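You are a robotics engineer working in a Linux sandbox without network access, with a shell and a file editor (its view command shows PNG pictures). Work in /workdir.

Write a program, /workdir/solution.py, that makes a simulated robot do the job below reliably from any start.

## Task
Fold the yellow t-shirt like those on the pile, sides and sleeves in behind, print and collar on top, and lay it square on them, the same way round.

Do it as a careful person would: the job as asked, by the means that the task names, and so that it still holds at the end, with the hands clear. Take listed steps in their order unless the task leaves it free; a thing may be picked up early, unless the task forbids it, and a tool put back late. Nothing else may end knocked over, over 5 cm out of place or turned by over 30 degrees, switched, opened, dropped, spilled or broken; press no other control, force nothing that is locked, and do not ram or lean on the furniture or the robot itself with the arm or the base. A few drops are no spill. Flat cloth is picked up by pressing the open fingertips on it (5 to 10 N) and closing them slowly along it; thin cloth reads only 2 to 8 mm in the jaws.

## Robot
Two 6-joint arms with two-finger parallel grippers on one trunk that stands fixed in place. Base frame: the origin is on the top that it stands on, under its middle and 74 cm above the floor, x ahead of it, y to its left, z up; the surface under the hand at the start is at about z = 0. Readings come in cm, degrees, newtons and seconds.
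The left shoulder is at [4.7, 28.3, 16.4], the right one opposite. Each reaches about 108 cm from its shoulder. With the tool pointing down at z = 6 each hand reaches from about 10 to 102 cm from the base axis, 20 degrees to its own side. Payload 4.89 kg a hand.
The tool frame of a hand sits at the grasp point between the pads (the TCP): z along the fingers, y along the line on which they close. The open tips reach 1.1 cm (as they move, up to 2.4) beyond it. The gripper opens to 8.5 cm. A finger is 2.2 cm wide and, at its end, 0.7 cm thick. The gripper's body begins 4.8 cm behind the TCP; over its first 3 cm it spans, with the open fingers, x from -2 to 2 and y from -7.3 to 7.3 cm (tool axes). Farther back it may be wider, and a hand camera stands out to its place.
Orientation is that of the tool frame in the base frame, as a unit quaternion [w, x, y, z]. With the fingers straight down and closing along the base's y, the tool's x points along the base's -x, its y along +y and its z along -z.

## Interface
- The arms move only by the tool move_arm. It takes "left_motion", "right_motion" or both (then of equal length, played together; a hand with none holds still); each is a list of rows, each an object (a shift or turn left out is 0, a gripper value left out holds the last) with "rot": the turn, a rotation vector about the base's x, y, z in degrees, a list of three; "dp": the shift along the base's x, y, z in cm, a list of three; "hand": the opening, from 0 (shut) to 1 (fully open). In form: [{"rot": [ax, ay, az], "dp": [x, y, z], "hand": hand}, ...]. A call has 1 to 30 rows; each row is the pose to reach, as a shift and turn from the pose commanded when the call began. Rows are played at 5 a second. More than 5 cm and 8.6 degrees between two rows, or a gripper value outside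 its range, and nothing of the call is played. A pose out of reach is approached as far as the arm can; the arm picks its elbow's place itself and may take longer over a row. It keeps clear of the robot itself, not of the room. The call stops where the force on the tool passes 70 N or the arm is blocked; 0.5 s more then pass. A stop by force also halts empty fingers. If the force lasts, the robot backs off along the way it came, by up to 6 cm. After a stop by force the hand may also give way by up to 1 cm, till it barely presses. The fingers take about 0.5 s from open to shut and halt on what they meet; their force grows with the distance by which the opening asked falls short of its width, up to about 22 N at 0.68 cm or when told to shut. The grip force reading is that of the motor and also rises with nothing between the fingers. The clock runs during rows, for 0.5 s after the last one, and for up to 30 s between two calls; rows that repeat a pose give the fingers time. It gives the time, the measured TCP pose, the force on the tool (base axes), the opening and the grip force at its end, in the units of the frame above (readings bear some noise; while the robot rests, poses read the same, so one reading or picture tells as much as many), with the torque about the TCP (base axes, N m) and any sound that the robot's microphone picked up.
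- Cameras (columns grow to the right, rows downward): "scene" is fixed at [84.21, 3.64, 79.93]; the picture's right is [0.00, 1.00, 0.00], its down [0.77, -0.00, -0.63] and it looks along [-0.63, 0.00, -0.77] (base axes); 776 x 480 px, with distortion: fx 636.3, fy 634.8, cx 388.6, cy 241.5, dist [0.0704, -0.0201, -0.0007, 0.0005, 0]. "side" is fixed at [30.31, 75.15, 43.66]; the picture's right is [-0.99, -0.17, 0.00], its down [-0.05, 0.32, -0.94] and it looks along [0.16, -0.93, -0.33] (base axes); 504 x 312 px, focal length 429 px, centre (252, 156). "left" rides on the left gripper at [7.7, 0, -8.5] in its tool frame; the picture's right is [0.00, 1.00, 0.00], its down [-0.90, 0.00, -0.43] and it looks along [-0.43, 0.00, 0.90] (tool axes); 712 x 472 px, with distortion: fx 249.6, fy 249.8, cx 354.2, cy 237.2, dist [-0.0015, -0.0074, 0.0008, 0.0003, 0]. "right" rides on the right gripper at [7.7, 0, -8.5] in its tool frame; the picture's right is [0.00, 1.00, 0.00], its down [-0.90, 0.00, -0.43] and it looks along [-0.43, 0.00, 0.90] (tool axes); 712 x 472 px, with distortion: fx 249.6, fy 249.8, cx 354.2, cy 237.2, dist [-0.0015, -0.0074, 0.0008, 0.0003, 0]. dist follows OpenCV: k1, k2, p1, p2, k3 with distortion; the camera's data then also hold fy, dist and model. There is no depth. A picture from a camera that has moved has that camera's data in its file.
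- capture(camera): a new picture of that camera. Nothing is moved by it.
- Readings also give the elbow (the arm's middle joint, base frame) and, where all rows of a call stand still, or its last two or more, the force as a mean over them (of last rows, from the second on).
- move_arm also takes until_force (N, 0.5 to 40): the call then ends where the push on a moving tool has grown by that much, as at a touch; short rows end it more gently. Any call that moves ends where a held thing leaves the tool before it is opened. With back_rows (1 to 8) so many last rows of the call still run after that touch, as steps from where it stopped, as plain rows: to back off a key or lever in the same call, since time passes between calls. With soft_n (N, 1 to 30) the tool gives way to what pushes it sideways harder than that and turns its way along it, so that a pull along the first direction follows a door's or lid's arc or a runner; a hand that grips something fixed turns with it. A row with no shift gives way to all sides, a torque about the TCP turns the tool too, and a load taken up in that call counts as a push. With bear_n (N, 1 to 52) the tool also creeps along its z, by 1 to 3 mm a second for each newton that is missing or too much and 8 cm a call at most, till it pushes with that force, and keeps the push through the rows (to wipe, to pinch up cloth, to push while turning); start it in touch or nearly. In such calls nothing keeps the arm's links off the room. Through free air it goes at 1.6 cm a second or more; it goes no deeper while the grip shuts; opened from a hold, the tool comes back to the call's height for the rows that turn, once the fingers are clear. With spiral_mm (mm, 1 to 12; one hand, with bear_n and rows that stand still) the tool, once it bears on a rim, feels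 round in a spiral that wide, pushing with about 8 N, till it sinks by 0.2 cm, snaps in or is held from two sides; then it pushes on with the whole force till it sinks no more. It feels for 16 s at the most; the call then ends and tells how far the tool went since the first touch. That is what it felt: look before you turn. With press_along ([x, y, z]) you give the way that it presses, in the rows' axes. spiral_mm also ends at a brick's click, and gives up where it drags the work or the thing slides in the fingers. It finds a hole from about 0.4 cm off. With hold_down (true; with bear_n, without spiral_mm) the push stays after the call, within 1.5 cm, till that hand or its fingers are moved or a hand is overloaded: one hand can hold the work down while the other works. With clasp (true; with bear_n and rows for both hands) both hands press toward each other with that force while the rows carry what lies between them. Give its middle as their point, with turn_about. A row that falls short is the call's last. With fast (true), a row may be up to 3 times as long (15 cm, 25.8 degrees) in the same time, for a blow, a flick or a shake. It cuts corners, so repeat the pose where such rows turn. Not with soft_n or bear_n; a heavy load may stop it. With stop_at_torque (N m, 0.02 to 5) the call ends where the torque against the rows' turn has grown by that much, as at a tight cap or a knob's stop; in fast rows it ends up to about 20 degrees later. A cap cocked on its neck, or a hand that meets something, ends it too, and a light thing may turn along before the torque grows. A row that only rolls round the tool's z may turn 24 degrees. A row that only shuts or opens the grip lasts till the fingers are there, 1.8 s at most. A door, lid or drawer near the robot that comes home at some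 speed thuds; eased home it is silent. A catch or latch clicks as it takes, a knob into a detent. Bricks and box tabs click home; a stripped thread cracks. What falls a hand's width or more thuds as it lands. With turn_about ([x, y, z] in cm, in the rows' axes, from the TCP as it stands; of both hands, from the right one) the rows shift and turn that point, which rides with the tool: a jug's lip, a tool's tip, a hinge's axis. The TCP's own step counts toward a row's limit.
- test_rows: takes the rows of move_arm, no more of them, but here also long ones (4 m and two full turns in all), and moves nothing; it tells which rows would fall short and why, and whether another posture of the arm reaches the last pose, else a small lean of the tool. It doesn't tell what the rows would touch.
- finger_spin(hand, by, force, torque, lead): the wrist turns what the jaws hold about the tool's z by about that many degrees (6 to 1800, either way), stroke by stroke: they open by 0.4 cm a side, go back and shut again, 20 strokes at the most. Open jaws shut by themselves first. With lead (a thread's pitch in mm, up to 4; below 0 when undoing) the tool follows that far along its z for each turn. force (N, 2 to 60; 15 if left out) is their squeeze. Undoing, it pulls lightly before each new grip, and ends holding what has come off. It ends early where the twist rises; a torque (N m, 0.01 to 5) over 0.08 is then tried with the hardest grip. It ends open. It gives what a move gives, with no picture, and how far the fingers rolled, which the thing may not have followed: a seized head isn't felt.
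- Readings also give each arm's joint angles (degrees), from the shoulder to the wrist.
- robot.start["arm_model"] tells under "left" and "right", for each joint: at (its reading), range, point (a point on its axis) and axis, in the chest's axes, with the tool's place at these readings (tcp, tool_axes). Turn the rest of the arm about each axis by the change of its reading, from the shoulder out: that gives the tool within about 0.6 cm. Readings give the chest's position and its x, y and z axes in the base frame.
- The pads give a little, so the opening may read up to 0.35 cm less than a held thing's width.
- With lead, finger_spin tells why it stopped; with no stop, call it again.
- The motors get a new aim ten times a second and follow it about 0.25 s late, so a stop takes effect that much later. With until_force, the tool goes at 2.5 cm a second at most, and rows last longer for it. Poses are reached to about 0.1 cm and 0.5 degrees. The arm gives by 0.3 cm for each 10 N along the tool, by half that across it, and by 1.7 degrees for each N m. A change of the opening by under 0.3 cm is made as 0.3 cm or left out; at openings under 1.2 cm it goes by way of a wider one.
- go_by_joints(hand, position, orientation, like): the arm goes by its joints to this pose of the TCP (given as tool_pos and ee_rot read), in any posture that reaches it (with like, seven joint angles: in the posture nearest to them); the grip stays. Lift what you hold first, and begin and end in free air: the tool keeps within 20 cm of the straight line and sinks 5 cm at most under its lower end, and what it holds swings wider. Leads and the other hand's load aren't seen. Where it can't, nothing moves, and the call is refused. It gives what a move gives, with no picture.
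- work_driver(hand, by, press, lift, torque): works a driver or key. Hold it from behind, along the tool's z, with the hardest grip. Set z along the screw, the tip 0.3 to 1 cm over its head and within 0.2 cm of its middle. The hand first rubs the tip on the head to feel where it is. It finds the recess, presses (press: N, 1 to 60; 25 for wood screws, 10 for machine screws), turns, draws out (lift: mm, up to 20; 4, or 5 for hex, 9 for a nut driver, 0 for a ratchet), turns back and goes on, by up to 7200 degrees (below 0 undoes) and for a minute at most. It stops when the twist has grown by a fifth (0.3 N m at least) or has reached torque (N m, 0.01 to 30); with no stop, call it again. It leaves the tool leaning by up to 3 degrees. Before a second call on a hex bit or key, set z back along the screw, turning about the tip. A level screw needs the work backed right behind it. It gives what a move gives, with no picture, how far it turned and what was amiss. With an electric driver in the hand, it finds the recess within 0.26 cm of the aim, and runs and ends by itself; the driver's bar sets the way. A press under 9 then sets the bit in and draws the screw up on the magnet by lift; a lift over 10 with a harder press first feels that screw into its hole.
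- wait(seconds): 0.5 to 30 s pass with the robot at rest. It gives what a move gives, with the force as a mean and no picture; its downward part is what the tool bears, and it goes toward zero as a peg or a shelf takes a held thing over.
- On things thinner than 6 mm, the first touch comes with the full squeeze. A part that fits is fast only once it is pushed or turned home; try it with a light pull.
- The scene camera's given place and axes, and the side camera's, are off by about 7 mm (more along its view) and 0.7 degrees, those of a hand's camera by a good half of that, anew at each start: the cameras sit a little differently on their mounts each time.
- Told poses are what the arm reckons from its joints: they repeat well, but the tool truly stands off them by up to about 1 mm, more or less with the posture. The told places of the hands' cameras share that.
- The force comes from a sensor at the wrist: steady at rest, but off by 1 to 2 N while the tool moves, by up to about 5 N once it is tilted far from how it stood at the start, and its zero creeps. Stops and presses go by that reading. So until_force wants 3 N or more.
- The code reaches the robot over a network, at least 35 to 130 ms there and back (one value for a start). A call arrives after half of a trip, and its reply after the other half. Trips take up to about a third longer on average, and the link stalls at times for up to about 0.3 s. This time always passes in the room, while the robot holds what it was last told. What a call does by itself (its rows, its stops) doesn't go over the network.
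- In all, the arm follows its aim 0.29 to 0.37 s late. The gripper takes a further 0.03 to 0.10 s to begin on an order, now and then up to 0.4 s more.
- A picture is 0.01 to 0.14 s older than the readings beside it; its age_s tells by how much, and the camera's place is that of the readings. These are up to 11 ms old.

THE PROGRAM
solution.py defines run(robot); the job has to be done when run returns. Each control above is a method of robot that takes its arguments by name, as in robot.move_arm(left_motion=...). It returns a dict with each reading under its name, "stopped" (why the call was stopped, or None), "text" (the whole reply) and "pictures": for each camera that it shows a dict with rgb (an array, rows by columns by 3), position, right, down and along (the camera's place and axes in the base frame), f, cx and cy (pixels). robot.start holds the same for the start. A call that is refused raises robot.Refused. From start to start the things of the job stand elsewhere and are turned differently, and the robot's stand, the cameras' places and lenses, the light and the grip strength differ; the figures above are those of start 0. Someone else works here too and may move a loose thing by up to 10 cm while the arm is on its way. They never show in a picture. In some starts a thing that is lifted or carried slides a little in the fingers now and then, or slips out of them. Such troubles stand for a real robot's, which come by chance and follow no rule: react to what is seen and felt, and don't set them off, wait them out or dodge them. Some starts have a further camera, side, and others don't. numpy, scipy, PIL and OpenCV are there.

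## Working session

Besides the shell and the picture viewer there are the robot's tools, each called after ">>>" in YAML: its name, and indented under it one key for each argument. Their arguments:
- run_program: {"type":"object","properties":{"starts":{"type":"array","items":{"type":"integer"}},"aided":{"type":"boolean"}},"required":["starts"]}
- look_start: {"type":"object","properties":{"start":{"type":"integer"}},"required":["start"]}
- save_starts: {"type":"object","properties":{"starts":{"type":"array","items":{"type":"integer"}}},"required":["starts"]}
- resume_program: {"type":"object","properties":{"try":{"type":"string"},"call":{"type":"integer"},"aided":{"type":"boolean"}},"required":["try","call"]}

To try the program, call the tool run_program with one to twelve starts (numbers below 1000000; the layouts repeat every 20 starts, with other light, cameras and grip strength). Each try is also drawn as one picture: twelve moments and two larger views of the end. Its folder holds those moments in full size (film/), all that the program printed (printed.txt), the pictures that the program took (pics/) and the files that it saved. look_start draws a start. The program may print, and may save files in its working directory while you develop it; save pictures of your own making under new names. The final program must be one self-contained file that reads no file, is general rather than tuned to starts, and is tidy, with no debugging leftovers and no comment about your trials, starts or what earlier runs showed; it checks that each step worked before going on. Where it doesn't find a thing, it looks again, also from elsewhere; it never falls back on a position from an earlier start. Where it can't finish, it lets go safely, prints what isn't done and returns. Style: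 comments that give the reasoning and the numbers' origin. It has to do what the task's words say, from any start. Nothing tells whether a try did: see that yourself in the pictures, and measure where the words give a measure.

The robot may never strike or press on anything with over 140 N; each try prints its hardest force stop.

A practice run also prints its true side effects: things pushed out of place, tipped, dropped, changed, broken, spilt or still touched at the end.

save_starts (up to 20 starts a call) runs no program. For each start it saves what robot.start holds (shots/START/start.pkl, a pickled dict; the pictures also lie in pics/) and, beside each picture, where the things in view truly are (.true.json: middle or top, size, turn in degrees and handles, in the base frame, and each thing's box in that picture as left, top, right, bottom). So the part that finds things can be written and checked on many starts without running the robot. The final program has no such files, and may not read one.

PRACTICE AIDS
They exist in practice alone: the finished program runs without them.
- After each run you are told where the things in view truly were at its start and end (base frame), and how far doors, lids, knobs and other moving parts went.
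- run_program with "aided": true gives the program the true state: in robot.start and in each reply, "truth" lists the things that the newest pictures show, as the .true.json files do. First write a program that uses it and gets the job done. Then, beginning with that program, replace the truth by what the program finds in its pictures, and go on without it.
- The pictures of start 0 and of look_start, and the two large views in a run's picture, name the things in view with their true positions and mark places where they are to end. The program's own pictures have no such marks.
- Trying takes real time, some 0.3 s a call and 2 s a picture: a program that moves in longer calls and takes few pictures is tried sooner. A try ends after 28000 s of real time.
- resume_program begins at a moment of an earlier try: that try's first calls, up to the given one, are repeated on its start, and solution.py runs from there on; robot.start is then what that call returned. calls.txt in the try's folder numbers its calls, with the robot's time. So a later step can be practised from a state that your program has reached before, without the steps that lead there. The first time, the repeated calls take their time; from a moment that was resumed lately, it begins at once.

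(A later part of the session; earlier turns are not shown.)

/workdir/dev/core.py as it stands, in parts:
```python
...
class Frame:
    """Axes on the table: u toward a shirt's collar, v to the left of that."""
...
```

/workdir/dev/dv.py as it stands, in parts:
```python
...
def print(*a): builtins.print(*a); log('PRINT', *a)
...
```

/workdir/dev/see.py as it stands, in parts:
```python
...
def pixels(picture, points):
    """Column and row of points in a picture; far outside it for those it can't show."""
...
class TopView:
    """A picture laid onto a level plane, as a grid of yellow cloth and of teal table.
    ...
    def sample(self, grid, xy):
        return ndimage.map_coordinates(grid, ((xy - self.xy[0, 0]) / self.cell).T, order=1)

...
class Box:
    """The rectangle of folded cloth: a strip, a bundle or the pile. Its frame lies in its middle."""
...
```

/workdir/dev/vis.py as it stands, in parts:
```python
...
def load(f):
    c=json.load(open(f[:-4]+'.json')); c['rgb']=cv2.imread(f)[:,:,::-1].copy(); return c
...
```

View /workdir/pics/m.png

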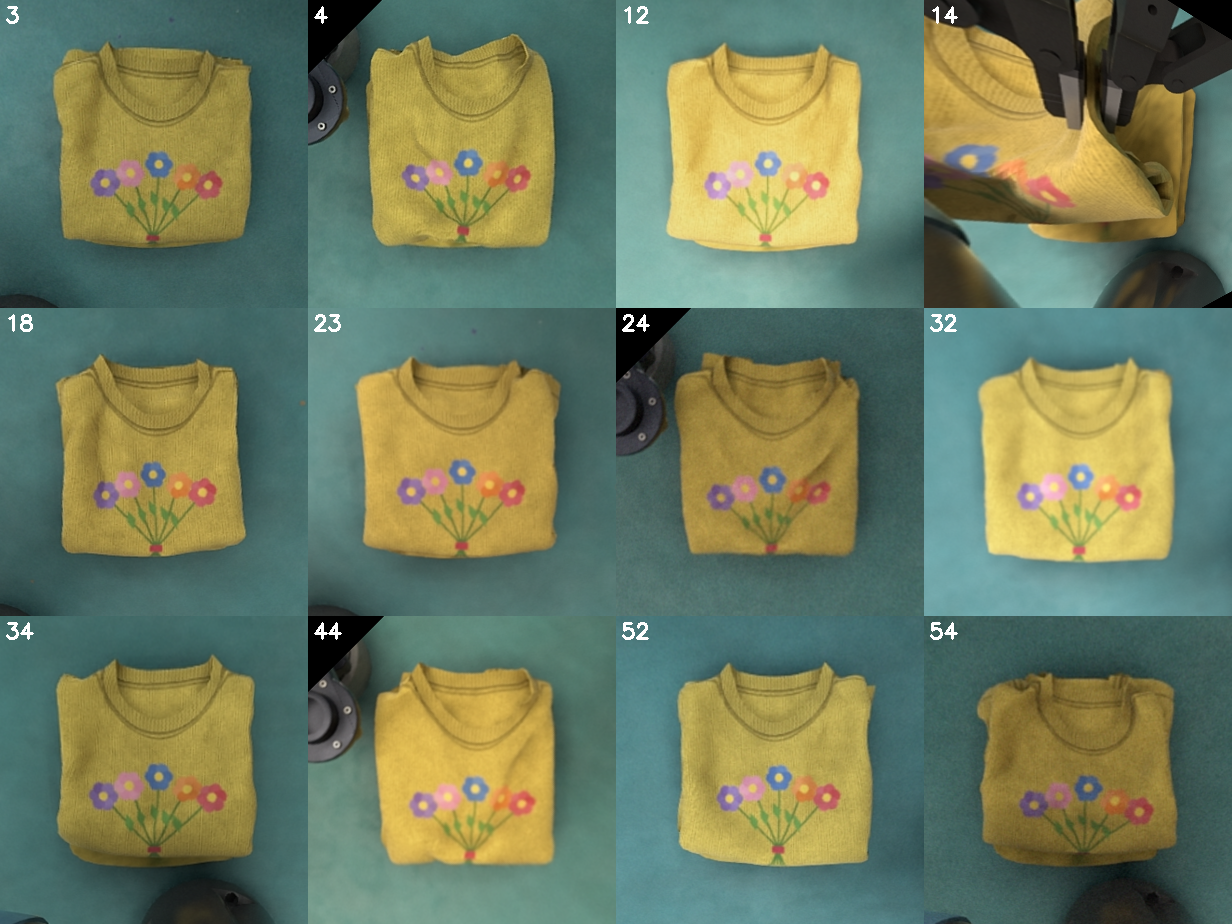

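```bash
cd /workdir && grep -v "true\|agreement\|travel\|press\|handle\|slide |" runs/030_start44/log.txt | cut -c1-150 | head -70; ls runs/030_start14/pics/*_left.png | tail -3; cat > dev/h5.py <<'E'
import sys
for f in ('core','see','job'): exec(open(f'dev/{f}.py').read())
sys.path.insert(0,'dev'); from vis import load
import glob
d='runs/030_start14'; fl=sorted(glob.glob(d+'/pics/*_left.png'))[-1]; k=int(fl.split('/')[-1][:3]); fr=f'{d}/pics/{k+1:03d}_right.png'
F=Frame((25.5,-45.5),-26.3); b=Box.__new__(Box); b.frame,b.length,b.width,b.top=F,18,16.3,4.1
ims=[]
for f in (fl,fr):
    p=load(f); v=TopView(p,0.,F.origin,32,0.4); pts,out=b.rim; ins=F(*(pts-2*out).T); s=v.sample(v.vote,ins); c,r=pixels(p,np.c_[ins,0*ins[:,0]])
    im=p['rgb'].copy()
    for x,y,t in zip(c,r,s): cv2.circle(im,(int(x),int(y)),2,(255,0,0) if t<-0.9 else (255,255,255),-1)
    print(np.mean(s<-0.9),[tuple(p['rgb'][int(y),int(x)]) for x,y,t in zip(c,r,s) if t<-0.9][:6]); ims.append(im)
cv2.imwrite('pics/m.png',np.hstack(ims)[...,::-1])
E
python3 dev/h5.py
```

```text
   SEE shirt [24.6   7.17] -53.53
   SEE shirt [25.15  7.15] -53.43
   error [-0.18 -0.23 -0.31]
   unclear box [-17.09  -8.88] 18.05 16.73 0.94 0.65 True
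   unclear box [-17.07  -9.08] 18.03 16.72 0.95 0.69 True
   unclear box [-16.85  -8.65] 18.08 16.55 0.95 0.73 True
   unclear box [-16.4   -8.99] 18.03 16.41 0.95 0.65 True
   SEE pile [-16.85  -8.65] -26.3 18.08 16.55 0.27 0.95 0.73
   SEE shirt [24.83  7.1 ] -53.64
   PLACE 3 None
   PLACE 1 (array([39.,  6.]), -13.642280489688787)
   SEE shirt [38.79  5.91] -13.67
   allowed 2.59
[167.4] pinch | l [52.4 23.5  0.2 17.2] F[0.1 2.8 8.4] w0.49 | r [ 24.8  22.4   0.2 -13.7] F[1.  1.9 8. ] w0.35
[174.8] let_go | l [ 44.5  -0.4  12.  -44.9] F[0.5 0.8 0.1] w2.89 | r [ 22.   11.1  12.1 -13.7] F[0.1 0.  0. ] w2.89
   SEE shirt [38.69  6.27] -13.85
   PLACE 2 None
   PLACE 1 (array([39., 12.]), -37.84793572257541)
   SEE shirt [39.05 11.96] -37.94
   allowed 2.21
[237.1] pinch | l [ 17.5  12.8   0.3 -37.9] F[ 0.1 -0.9  3.5] w0.41 | r [ 33.7  -9.7   0.3 -68.7] F[-0.9 -0.6  5.1] w0.41
[244.4] let_go | l [ 24.5  21.9  12.  -37.7] F[0.5 0.5 0.7] w2.92 | r [47.5 11.3 12.  -7. ] F[-0.2 -0.2 -0.5] w2.92
   unclear box [38.02 12.26] 38.03 17.46 0.98 0.56 False
   unclear box [38.13 12.28] 38.15 17.57 0.98 0.54 False
   unclear box [38.02 12.21] 38.02 17.53 0.99 0.71 False
   unclear box [38.07 12.29] 38.03 17.42 0.99 0.57 False
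   SEE strip [38.02 12.21] -37.8 38.02 17.53 0.6 0.99 0.71
   PLACE 1 (array([36., 15.]), 26.19828994055154)
   unclear box [36.19 14.92] 38.26 17.32 0.98 0.63 False
   unclear box [36.25 15.03] 38.31 17.33 0.98 0.54 False
   unclear box [36.27 14.89] 38.17 17.37 0.99 0.65 False
   unclear box [36.2  14.95] 38.23 17.27 0.99 0.6 False
   SEE strip [36.27 14.89] 25.4 38.17 17.37 0.51 0.99 0.65
   allowed 2.4
[311.1] pinch | l [ 18.5  14.1   0.4 -64.4] F[-1.3 -0.5  8.8] w0.51 | r [ 24.4   1.6   0.4 115.2] F[-2.  -1.5  8.6] w0.35
[319.7] let_go | l [ 48.7  28.6  12.  -64.7] F[ 0.6 -0.2  0.5] w2.92 | r [ 54.8  15.8  12.  115.3] F[ 0.3 -0.5 -0.1] w2.92
   unclear box [44.16 18.54] 19.3 17.5 0.97 0.49 False
   unclear box [44.06 18.7 ] 19.11 17.53 0.97 0.48 False
   unclear box [44.2 18.4] 18.99 17.95 0.97 0.67 False
   unclear box [44.19 18.55] 19.32 17.56 0.97 0.5 False
   SEE folded_shirt [44.2 18.4] 24.99 18.99 17.95 0.66 0.97 0.67
   grip -90 (40, 0, 0) (40, 0, 180)
   PLACE 2 (array([39., 18.]), 209.69823881366023)
   TROUBLE in move a move was stopped: stopped in row 4 (right hand): the held thing left the tool; the commanded pose is now the measured one
   unclear box [39.04 17.69] 19.37 17.06 0.96 0.61 False
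   unclear box [39.03 17.72] 19.68 17.4 0.96 0.48 False
   unclear box [39.17 17.69] 19.74 16.92 0.97 0.68 False
   unclear box [39.06 17.72] 19.36 17.06 0.96 0.62 False
   SEE folded_shirt [39.17 17.69] 217.02 19.74 16.92 0.7 0.97 0.68
   grip -90 (40, 0, 0) (40, 0, 180)
   allowed 0.44
[393.7] pinch | l [ 31.7  20.8   0.6 -53. ] F[-0.3 -1.7 10. ] w0.84 | r [ 40.2   9.7   0.5 126.7] F[ 1.9  0.5 12.8] w0.81
[406.9] let_go | l [ 43.3  29.5  11.9 -53.2] F[0.7 0.1 0.6] w2.92 | r [ 51.8  18.5  11.9 127.1] F[ 0.2 -0.7  0.1] w2.92
   unclear box [-16.44  -8.97] 18.02 16.41 0.95 0.66 True
   unclear box [-17.02  -9.08] 18.02 16.73 0.95 0.67 True
   unclear box [-16.81  -8.68] 18.09 16.53 0.95 0.74 True
   unclear box [-16.42  -9.  ] 17.98 16.41 0.96 0.64 True
   SEE pile [-16.81  -8.68] -26.11 18.09 16.53 0.27 0.95 0.74
   unclear box [40.  18.4] 17.84 16.52 0.99 0.51 True
   unclear box [40.   18.29] 17.79 16.41 0.99 0.38 True
   unclear box [39.95 18.5 ] 17.76 17.0 0.98 0.61 True
   unclear box [39.99 18.43] 17.89 16.54 0.98 0.53 True
   SEE turned_shirt [39.95 18.5 ] 36.17 17.76 17.0 0.7 0.98 0.61
   grip -90 (40, 0, 0) (40, 0, 180)
   allowed 1.56
[508.6] pinch | l [ 44.1  21.5   0.4 -53.9] F[2.9 1.2 8.3] w0.41 | r [ 35.8  15.4   0.6 126. ] F[-2.8 -3.2  9.7] w0.81
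[525.0] let_go | l [  -7.5  -13.3   13.1 -116. ] F[1.6 1.4 1.6] w2.89 | r [-26.2  -4.1  13.1  64.1] F[ 1.8  0.2 -0.2] w2.92
   unclear box [-16.36  -9.2 ] 17.75 16.2 0.96 0.64 True
   unclear box [-16.63  -9.12] 18.52 16.89 0.94 0.61 True
   unclear box [-16.59  -9.01] 19.03 16.24 0.95 0.73 True
runs/030_start14/pics/251_left.png
runs/030_start14/pics/265_left.png
runs/030_start14/pics/274_left.png
0.22058823529411764 [(np.uint8(61), np.uint8(79), np.uint8(84)), (np.uint8(61), np.uint8(79), np.uint8(82)), (np.uint8(58), np.uint8(76), np.uint8(81)), (np.uint8(56), np.uint8(79), np.uint8(83)), (np.uint8(59), np.uint8(80), np.uint8(87)), (np.uint8(60), np.uint8(84), np.uint8(90))]
0.0 []
```

View /workdir/pics/m.png

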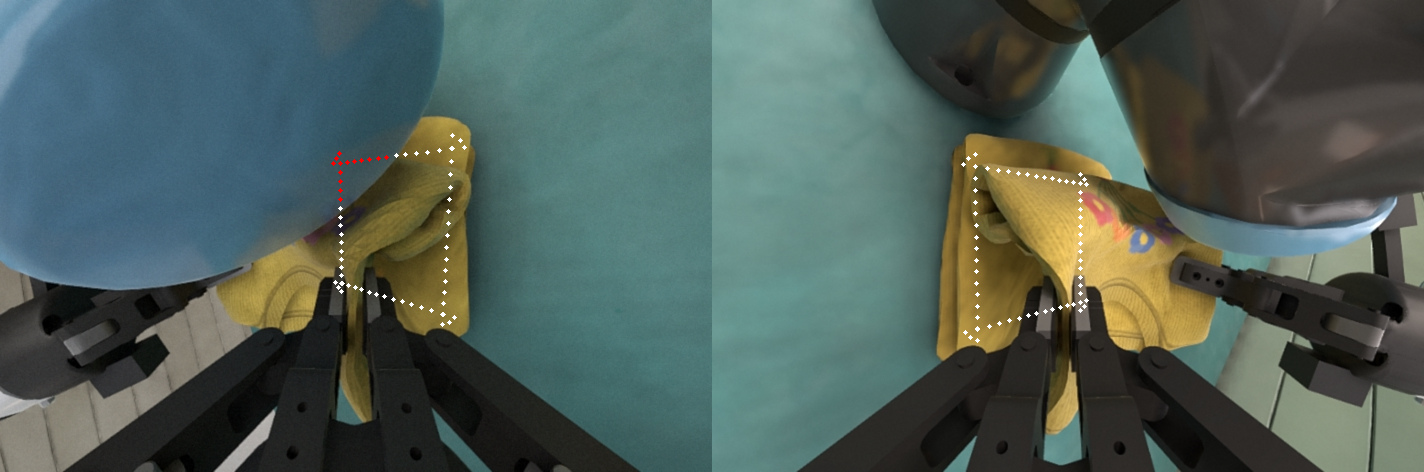

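```bash
cd /workdir; ls; ls dev runs | head -100; wc dev/core.py dev/see.py dev/job.py dev/dv.py
```

```text
__pycache__
dev
dev_bak1
pics
runs
shots
solution.py
start0
dev:
c2.py
col.py
core.py
devlib.py
dv.py
e1.py
e10.py
e2.py
e3.py
e4.py
e5.py
e6.py
e7.py
e8.py
e9.py
f1.py
f2.py
f3.py
fake.py
fin.py
fk.sh
g1.py
g2.py
g3.py
h1.py
h2.py
h3.py
h4.py
h5.py
job.py
lay.py
lib0.py
mk.sh
model.py
mont.py
p1.py
p2.py
p3.py
piles.py
r1.py
r2.py
see.py
seq.py
t1.py
t10.py
t11.py
t12.py
t13.py
t14.py
t15.py
t16.py
t17.py
t18.py
t2.py
t3.py
t4.py
t5.py
t6.py
t7.py
t8.py
t9.py
top.py
vis.py

runs:
002_start4
003_start6
004_start0
005_start0
005_start1
005_start15
007_start0
007_start100
007_start120
007_start140
007_start20
007_start40
007_start60
007_start80
008_start0
009_start0
009_start100
009_start120
009_start140
009_start160
009_start180
009_start20
009_start40
009_start60
009_start80
010_start0
010_start100
010_start120
010_start140
010_start160
010_start180
010_start20
010_start200
010_start220
  394  2309 17752 dev/core.py
  382  2489 19756 dev/see.py
  479  3270 25333 dev/job.py
   61   415  3440 dev/dv.py
 1316  8483 66281 total
```

```bash
cd /workdir; cat dev/core.py
```

```text
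"""Folds the t-shirt that lies face down on the table, and lays it on the pile.

The sides and sleeves are folded in, then the hem up to the shoulders. That bundle is
turned over, so that print and collar are on top, and carried level onto the pile. Each
step begins with a look from the right hand's camera, which also checks the step before.
Where the arms lack room for a step, the cloth is first slid over the table.
Lengths are in cm and angles in degrees, in the base frame.
"""
import itertools
from collections import namedtuple

import cv2
import numpy as np
from scipy import ndimage
from scipy.optimize import minimize
from scipy.spatial.transform import Rotation

HANDS = ('left', 'right')
SIDE = {'left': 1, 'right': -1}


class Trouble(Exception):
    """A step that can't be done or didn't work."""


class Slip(Trouble):
    """The cloth has left the fingers."""


# ---------------------------------------------------------------- plane geometry

def sind(angle):
    return np.sin(np.radians(angle))


def cosd(angle):
    return np.cos(np.radians(angle))


def unit(angle):
    return np.array([cosd(angle), sind(angle)])


def heading(d):
    return np.degrees(np.arctan2(d[1], d[0]))


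def wrap(angle):
    return (angle + 180) % 360 - 180


class Frame:
    """Axes on the table: u toward a shirt's collar, v to the left of that."""

    def __init__(self, origin, yaw):
        self.origin, self.yaw = np.array(origin[:2], float), float(yaw)
        self.u, self.v = unit(yaw), unit(yaw + 90)

    def __call__(self, u, v):
        return self.origin + np.multiply.outer(u, self.u) + np.multiply.outer(v, self.v)

    def local(self, xy):
        d = np.asarray(xy)[..., :2] - self.origin
        return np.stack([d @ self.u, d @ self.v], -1)

    def moved(self, u=0., v=0., turn=0.):
        return Frame(self(u, v), self.yaw + turn)

    def toward(self, other, share):
        return Frame(self.origin + share * (other.origin - self.origin),
                     self.yaw + share * wrap(other.yaw - self.yaw))


# ---------------------------------------------------------------- hand poses
# A pose is seven numbers: the place of the shut fingertips (x, y, z), the yaw (the
# jaws close across it and the camera sits behind it), the lean (where the fingers
# point away from straight down, x and y in degrees) and the opening.

TIP = 2.4        # the shut fingertips reach this far beyond the TCP
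JAWS = 8.52      # the full opening
Z, YAW, LEAN, OPENING = 2, 3, slice(4, 6), 6
DOWN = Rotation.from_quat([0, 1, 0, 0])


def pose(xy, z, yaw, lean=(0., 0.), opening=0.):
    return np.array([xy[0], xy[1], z, yaw, lean[0], lean[1], opening], float)


def altered(p, shift=(0., 0.), rise=0., **values):
    q = p + np.r_[shift, rise, 0, 0, 0, 0]
    for name, value in values.items():
        q[{'z': Z, 'yaw': YAW, 'lean': LEAN, 'opening': OPENING}[name]] = value
    return q


def turn_of(p):
    zero = np.zeros_like(p[..., 0])
    lean = Rotation.from_rotvec(np.stack([p[..., 5], -p[..., 4], zero], -1), degrees=True)
    return lean * Rotation.from_rotvec(np.stack([zero, zero, p[..., YAW]], -1), degrees=True) * DOWN


def tcp_of(p):
    return p[..., :3] - turn_of(p).apply([0, 0, TIP])


def pose_of(tip, turn, opening):
    along = turn.apply([0, 0, 1])
    lean = np.degrees(np.arccos(min(1, -along[2]))) * unit(heading(along))
    upright = turn_of(pose(tip, 0, 0, lean)).inv() * turn
    return pose(tip, tip[2], -heading(upright.apply([1, 0, 0])), lean, opening)


def rolled(p, angle):
    """The hand turned about the line on which it closes, with a corner of its tips where their edge was."""
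    turn = turn_of(p)
    q = pose_of(p[:3] - turn.apply([0, 0, 1.1 * abs(sind(angle))]),      # a finger is 2.2 wide
                turn * Rotation.from_euler('y', angle, degrees=True), p[OPENING])
    return altered(q, yaw=p[YAW] + wrap(q[YAW] - p[YAW]))


def rows_through(ways, step):
    """Cuts the hands' waypoints into rows of equal count, within the limits of a row."""
    rows = {hand: [] for hand in ways}
    for k in range(1, len(next(iter(ways.values())))):
        legs = {hand: (way[k - 1], way[k]) for hand, way in ways.items()}
        count = max(max(np.linalg.norm(b[:3] - a[:3]) / step,
                        np.hypot(b[YAW] - a[YAW], np.linalg.norm(b[LEAN] - a[LEAN])) / 7.5,
                        abs(b[OPENING] - a[OPENING]) / 3, 1) for a, b in legs.values())
        for hand, (a, b) in legs.items():
            rows[hand].extend(np.linspace(a, b, int(np.ceil(count - 1e-6)) + 1)[1:])
    return {hand: np.array(r) for hand, r in rows.items()}


# ---------------------------------------------------------------- room for the arms

class Arm:
    """One arm, elbow up, as a chain of balls (x, y, z, radius).

    Its lengths come from the arm model; its thickness is taken from the pictures, and
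    is about that with which the robot itself reckons.
    """

    # The hand in its tool frame: body, wrist, camera and the box opposite.
    HAND = np.array([[0, 0, -8.5, 3.8], [0, 0, -12, 4.2], [0, 0, -16, 4.4], [0, 0, -20, 4.2],
                     [0, 0, -24, 4.3], [0, 0, -26.5, 4.3], [7.7, 0, -8.8, 2.3], [5, 0, -11, 1.3],
                     [-3.3, 0, -9.5, 2.0], [-3.3, 0, -12, 2.0]])
    # One finger: y when shut, y gained per cm of opening, z, radius.
    FINGER = np.array([[0.1, 0.5, 1.2, 1.2], [0.8, 0.5, -1.3, 1.3], [2.7, 0.3, -4.6, 2.1],
                       [4.0, 0.14, -7.0, 2.1]])

    def __init__(self, model, chest):
        point = np.array(model['point']) + chest
        self.base = point[0]
        radial = point[6] - point[5]
        across = unit(heading(radial) + 90)
        self.shoulder_out = (point[1] - point[0])[:2] @ across
        self.wrist_out = (point[5] - point[0])[:2] @ across
        self.upper = np.hypot((point[3] - point[1])[:2] @ unit(heading(radial)), point[3][2] - point[1][2])
        self.fore = np.linalg.norm(point[4] - point[3])
        self.link = np.linalg.norm(radial[:2])
        self.tool = point[5][2] - (model['tcp'][2] + chest[2])
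        self.spin_limit = model['range'][6][1]

    def posture(self, poses):
        """Balls of the hand, the forearm and the rest; the spare reach; the last joint's angle."""
        axes = turn_of(poses).as_matrix()
        tcp = poses[:, :3] - TIP * axes[:, :, 2]
        wrist = tcp - self.tool * axes[:, :, 2]
        away = (wrist - self.base)[:, :2]
        far = np.linalg.norm(away, axis=1)
        swing = np.arctan2(away[:, 1], away[:, 0]) - np.arcsin(np.clip(self.wrist_out / far, -1, 1))
        radial = np.c_[np.cos(swing), np.sin(swing), 0 * swing]
        across = np.c_[-np.sin(swing), np.cos(swing), 0 * swing]
        link = np.cross(axes[:, :, 2], across)
        link /= np.linalg.norm(link, axis=1)[:, None]
        knee = wrist - self.link * link
        end = knee - self.wrist_out * across
        out, up = np.sum((end - self.base) * radial, 1), end[:, 2] - self.base[2]
        span = np.hypot(out, up)
        rise = np.arctan2(up, out) + np.arccos(np.clip(
            (self.upper ** 2 + span ** 2 - self.fore ** 2) / (2 * self.upper * span), -1, 1))
        elbow = self.base + self.upper * (np.cos(rise)[:, None] * radial + np.outer(np.sin(rise), [0, 0, 1]))
        # Folded to under 15.5 cm, the wrist meets the upper arm.
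        spare = np.minimum.reduce([self.upper + self.fore - 1 - span, span - 15.5, far - abs(self.wrist_out) - 2])
        spin = np.arctan2(-np.sum(link * axes[:, :, 1], 1), -np.sum(link * axes[:, :, 0], 1))

        def chain(a, b, count, radius):
            t = np.linspace(0, 1, count)[None, :, None]
            return np.dstack([a[:, None] + t * (b - a)[:, None], np.full((len(a), count), radius)])

        local = np.tile(self.HAND, (len(poses), 1, 1))
        for sign in (1, -1):
            finger = np.tile(self.FINGER, (len(poses), 1, 1))
            finger[:, :, 1] = sign * (finger[:, :, 0] + finger[:, :, 1] * poses[:, OPENING, None])
            finger[:, :, 0] = 0
            local = np.hstack([local, finger])
        hand = np.dstack([tcp[:, None] + local[:, :, :3] @ axes.transpose(0, 2, 1), local[:, :, 3]])
        foot, side = self.base + 0 * tcp, self.shoulder_out * across
        forearm = np.hstack([chain(elbow + 1.1 * side, elbow, 4, 6.0), chain(elbow, end, 10, 4.2),
                             chain(end - 0.1 * (knee - end), knee, 4, 4.2), chain(knee - 2 * link, wrist, 4, 4.3)])
        root = np.hstack([chain(foot * [1, 1, 0.1], foot, 4, 7.0), chain(foot, foot + 1.1 * side, 4, 7.4),
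                          chain(foot + side, elbow + side, 9, 5.4)])
        return hand, forearm, root, spare, np.degrees(np.unwrap(spin))

    def spin_room(self, spin):
        """What the last joint has left along a way, with 4 degrees counted as a cm."""
        return (self.spin_limit - 3 - abs(spin).max()) / 4


def gap(a, b):
    """The least distance between two sets of balls, which are compared row by row."""
    d = np.linalg.norm(a[:, :, None, :3] - b[:, None, :, :3], axis=-1)
    return (d - a[:, :, None, 3] - b[:, None, :, 3]).min()


SAFETY = 1.      # room that doesn't count, for the errors of this model
ENOUGH = 2.      # room that covers the errors of seeing and of sliding the cloth


def roomiest(options, room, enough=ENOUGH):
    """The first of the options with enough room, or else the one with the most; and that room.

    room also gets the most found so far, so that it can give up early.
    """
    best, most = None, -SAFETY
    for option in options:
        left = room(option, most)
        if left > most:
            best, most = option, left
        if most >= enough:
            break
    return best, most


def find_way(start, goal, nearby, room, dice):
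    """Grows a tree of legs from each end, at random, till the two can be joined.

    room tells the least room on a leg. The longer the search takes, the less of it will do.
    """
    def free(a, b):
        return room(a, b) >= need

    need = min(ENOUGH, room(start, start) - 0.3, room(goal, goal) - 0.3)
    if free(start, goal):
        return [start, goal]
    trees = [[start]], [[goal]]
    for turn, need in enumerate(np.linspace(need, min(need, 0), 8000)):
        mine, theirs = trees[turn % 2], trees[1 - turn % 2]
        target = theirs[dice.integers(len(theirs))][-1]
        picks = [mine[k] for k in dice.integers(len(mine), size=dice.choice([1, 4, 30]))]
        branch = min(picks, key=lambda b: np.linalg.norm(b[-1] - target))
        stop = nearby(branch[-1] + dice.choice([0, 0, 0.1, 0.3, 0.6]) * (target - branch[-1]))
        if not free(branch[-1], stop):
            continue
        mine.append(branch + [stop])
        other = min(theirs, key=lambda b: np.linalg.norm(b[-1] - stop))
        if free(stop, other[-1]):
            way = other + mine[-1][::-1] if turn % 2 else mine[-1] + other[::-1]
            needed = [0]
            while needed[-1] < len(way) - 1:
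                needed.append(next(k for k in range(len(way) - 1, 0, -1)
                                   if k == needed[-1] + 1 or free(way[needed[-1]], way[k])))
            return [way[k] for k in needed]
    raise Trouble('there is no free way for the arms')


# The robot's camera mast between the arms, measured in the side pictures: its foot,
# the plate on that, and the pole, which leans back.
MAST = np.array([[[0, 0, 1.5, 5.3], [0, 0, 5, 4.2]] + [[x, 0, 9.5, 3.2] for x in (-8.5, -5, -1.5, 2, 5.2)]
                 + [[-0.24 * (z - 10), 0, z, 2.2] for z in range(13, 85, 3)]])
HOVER = 12.      # fingertips this high clear the pile with a shirt on it


class Arms:
    """Moves the two hands, and tells how much room they have."""

    def __init__(self, robot):
        self.robot, self.reading = robot, robot.start
        chest = np.array(robot.start['chest position'])
        self.arm = {hand: Arm(robot.start['arm_model'][hand], chest) for hand in HANDS}
        self.wall = None     # its outward direction and its distance
        self.pile = None
        self.asked = {hand: self.width(hand) for hand in HANDS}
        self.dice = np.random.default_rng(0)

    def now(self, hand):
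        w, x, y, z = self.reading[hand + '_ee_rot']
        turn = Rotation.from_quat([x, y, z, w])
        return pose_of(self.reading[hand + '_tool_pos'] + turn.apply([0, 0, TIP]), turn, self.asked[hand])

    def width(self, hand):
        return self.reading[hand + '_grip_width']

    def push(self, hand):
        return self.reading[hand + '_ft_force'][2]

    def room(self, rows, load=None):
        """The least room along these rows of poses. A hand left out isn't counted.

        load is the radius of what hangs between the hands.
        """
        gaps, arms, roots = [], [], []
        for hand, poses in rows.items():
            poses = np.atleast_2d(poses)
            tool, forearm, root, spare, spin = self.arm[hand].posture(poses)
            moving = np.hstack([tool, forearm])
            arms.append(np.hstack([moving, root]))
            roots.append(root)
            gaps += [spare.min() + SAFETY, self.arm[hand].spin_room(spin) + SAFETY, gap(tool, root),
                     gap(arms[-1], MAST), (forearm[..., 2] - forearm[..., 3]).min()]
            if self.wall:
                gaps.append((self.wall[1] - moving[..., :2] @ self.wall[0] - moving[..., 3]).min())
            if self.pile:
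                beside = moving[poses[:, Z] < self.pile.top]      # fingertips above it may touch it
                gaps.append(np.min(self.pile.distance(beside[..., :3]) - beside[..., 3], initial=99) + SAFETY)
        if len(arms) == 2:
            gaps.append(gap(*arms))
        if load is not None:
            ball = (rows['left'] + rows['right'])[:, None, :4] / 2 * [1, 1, 1, 0] + [0, 0, -3, load]
            gaps += [gap(ball, balls) for balls in roots + [MAST]]
        return min(gaps) - SAFETY

    def motions(self, rows):
        """Rows of poses as the robot takes them."""
        motions = {}
        for hand, poses in rows.items():
            here = self.now(hand)
            shifts = tcp_of(poses) - tcp_of(here)
            turns = (turn_of(poses) * turn_of(here).inv()).as_rotvec(degrees=True)
            motions[hand + '_motion'] = [
                {'dp': shift.tolist(), 'rot': turn.tolist(), 'hand': float(np.clip(p[OPENING] / JAWS, 0, 1))}
                for shift, turn, p in zip(shifts, turns, poses)]
        return motions

    def allowed(self, ways):
        """Whether the robot, by its own reckoning, can follow these ways from where it is."""
        rows = {hand: way[np.linspace(0, len(way) - 1, 30).round().astype(int)] for hand, way in ways.items()}
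        return 'fall short' not in self.robot.test_rows(**self.motions(rows))['text']

    def move(self, ways, step=4., **options):
        """Takes the hands through their waypoints, and checks that they got there."""
        ways = {hand: np.atleast_2d(way) for hand, way in ways.items()}
        for hand, way in ways.items():
            here = self.now(hand)
            ways[hand] = np.vstack([altered(here, yaw=way[0, YAW] - self.yaw_change(hand, here, way[0])), way])
        rows = rows_through(ways, step)
        count = len(next(iter(rows.values())))
        for part in np.array_split(np.arange(count), int(np.ceil(count / 30))):
            aims = {hand: poses[part] for hand, poses in rows.items()}
            self.reading = self.robot.move_arm(**self.motions(aims), **options)
            self.asked.update({hand: poses[-1, OPENING] for hand, poses in aims.items()})
            stopped = self.reading['stopped']
            if stopped:
                raise (Slip if 'held thing' in stopped else Trouble)('a move was stopped: ' + stopped)
            for hand, poses in aims.items():
                if np.linalg.norm(self.now(hand)[:2] - poses[-1, :2]) > 1.5:
                    raise Trouble(f'the {hand} hand fell short')

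    def yaw_change(self, hand, a, b):
        """The turn from one yaw to another, the way round that the last joint allows."""
        short = wrap(b[YAW] - a[YAW])
        spin = self.arm[hand].posture(np.linspace(a, altered(b, yaw=a[YAW] + short), 12))[4]
        return short - 360 * np.sign(short) * (abs(spin[-1]) > 180)

    def through(self, stops):
        """Each hand's way through these pairs of poses, with the yaw running on without jumps."""
        ways = {}
        for hand, poses in zip(HANDS, np.swapaxes(stops, 0, 1)):
            way = [poses[0]]
            for p in poses[1:]:
                way.append(altered(p, yaw=way[-1][YAW] + self.yaw_change(hand, way[-1], p)))
            ways[hand] = np.array(way)
        return ways

    def travel(self, goals):
        """Takes both hands through free air: up, across and down to their goals."""
        start, goal = (np.array([altered(p, z=max(p[Z], HOVER)) for p in pair])
                       for pair in ([self.now(hand) for hand in HANDS], [goals[hand] for hand in HANDS]))
        goal[:, YAW] = [way[-1, YAW] for way in self.through([start, goal]).values()]

        def nearby(pair):
            pair = pair + self.dice.normal(0, [12, 12, 8, 25, 12, 12, 0], (2, 7)) * self.dice.random((2, 1)) ** 2
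            pair[:, Z], pair[:, LEAN] = np.clip(pair[:, Z], HOVER, 50), np.clip(pair[:, LEAN], -45, 45)
            return pair

        def room(a, b):
            return self.room(rows_through(self.through([a, b]), 4.))

        ways = self.through(find_way(start, goal, nearby, room, self.dice))
        self.move({hand: np.vstack([way, altered(way[-1], z=goals[hand][Z])]) for hand, way in ways.items()}, 4.5)


# Places for the left hand while the right one works alone.
ASIDE = [pose(xy, 22, 0, opening=3) for xy in ((28, 36), (22, 50), (40, 42))]
```

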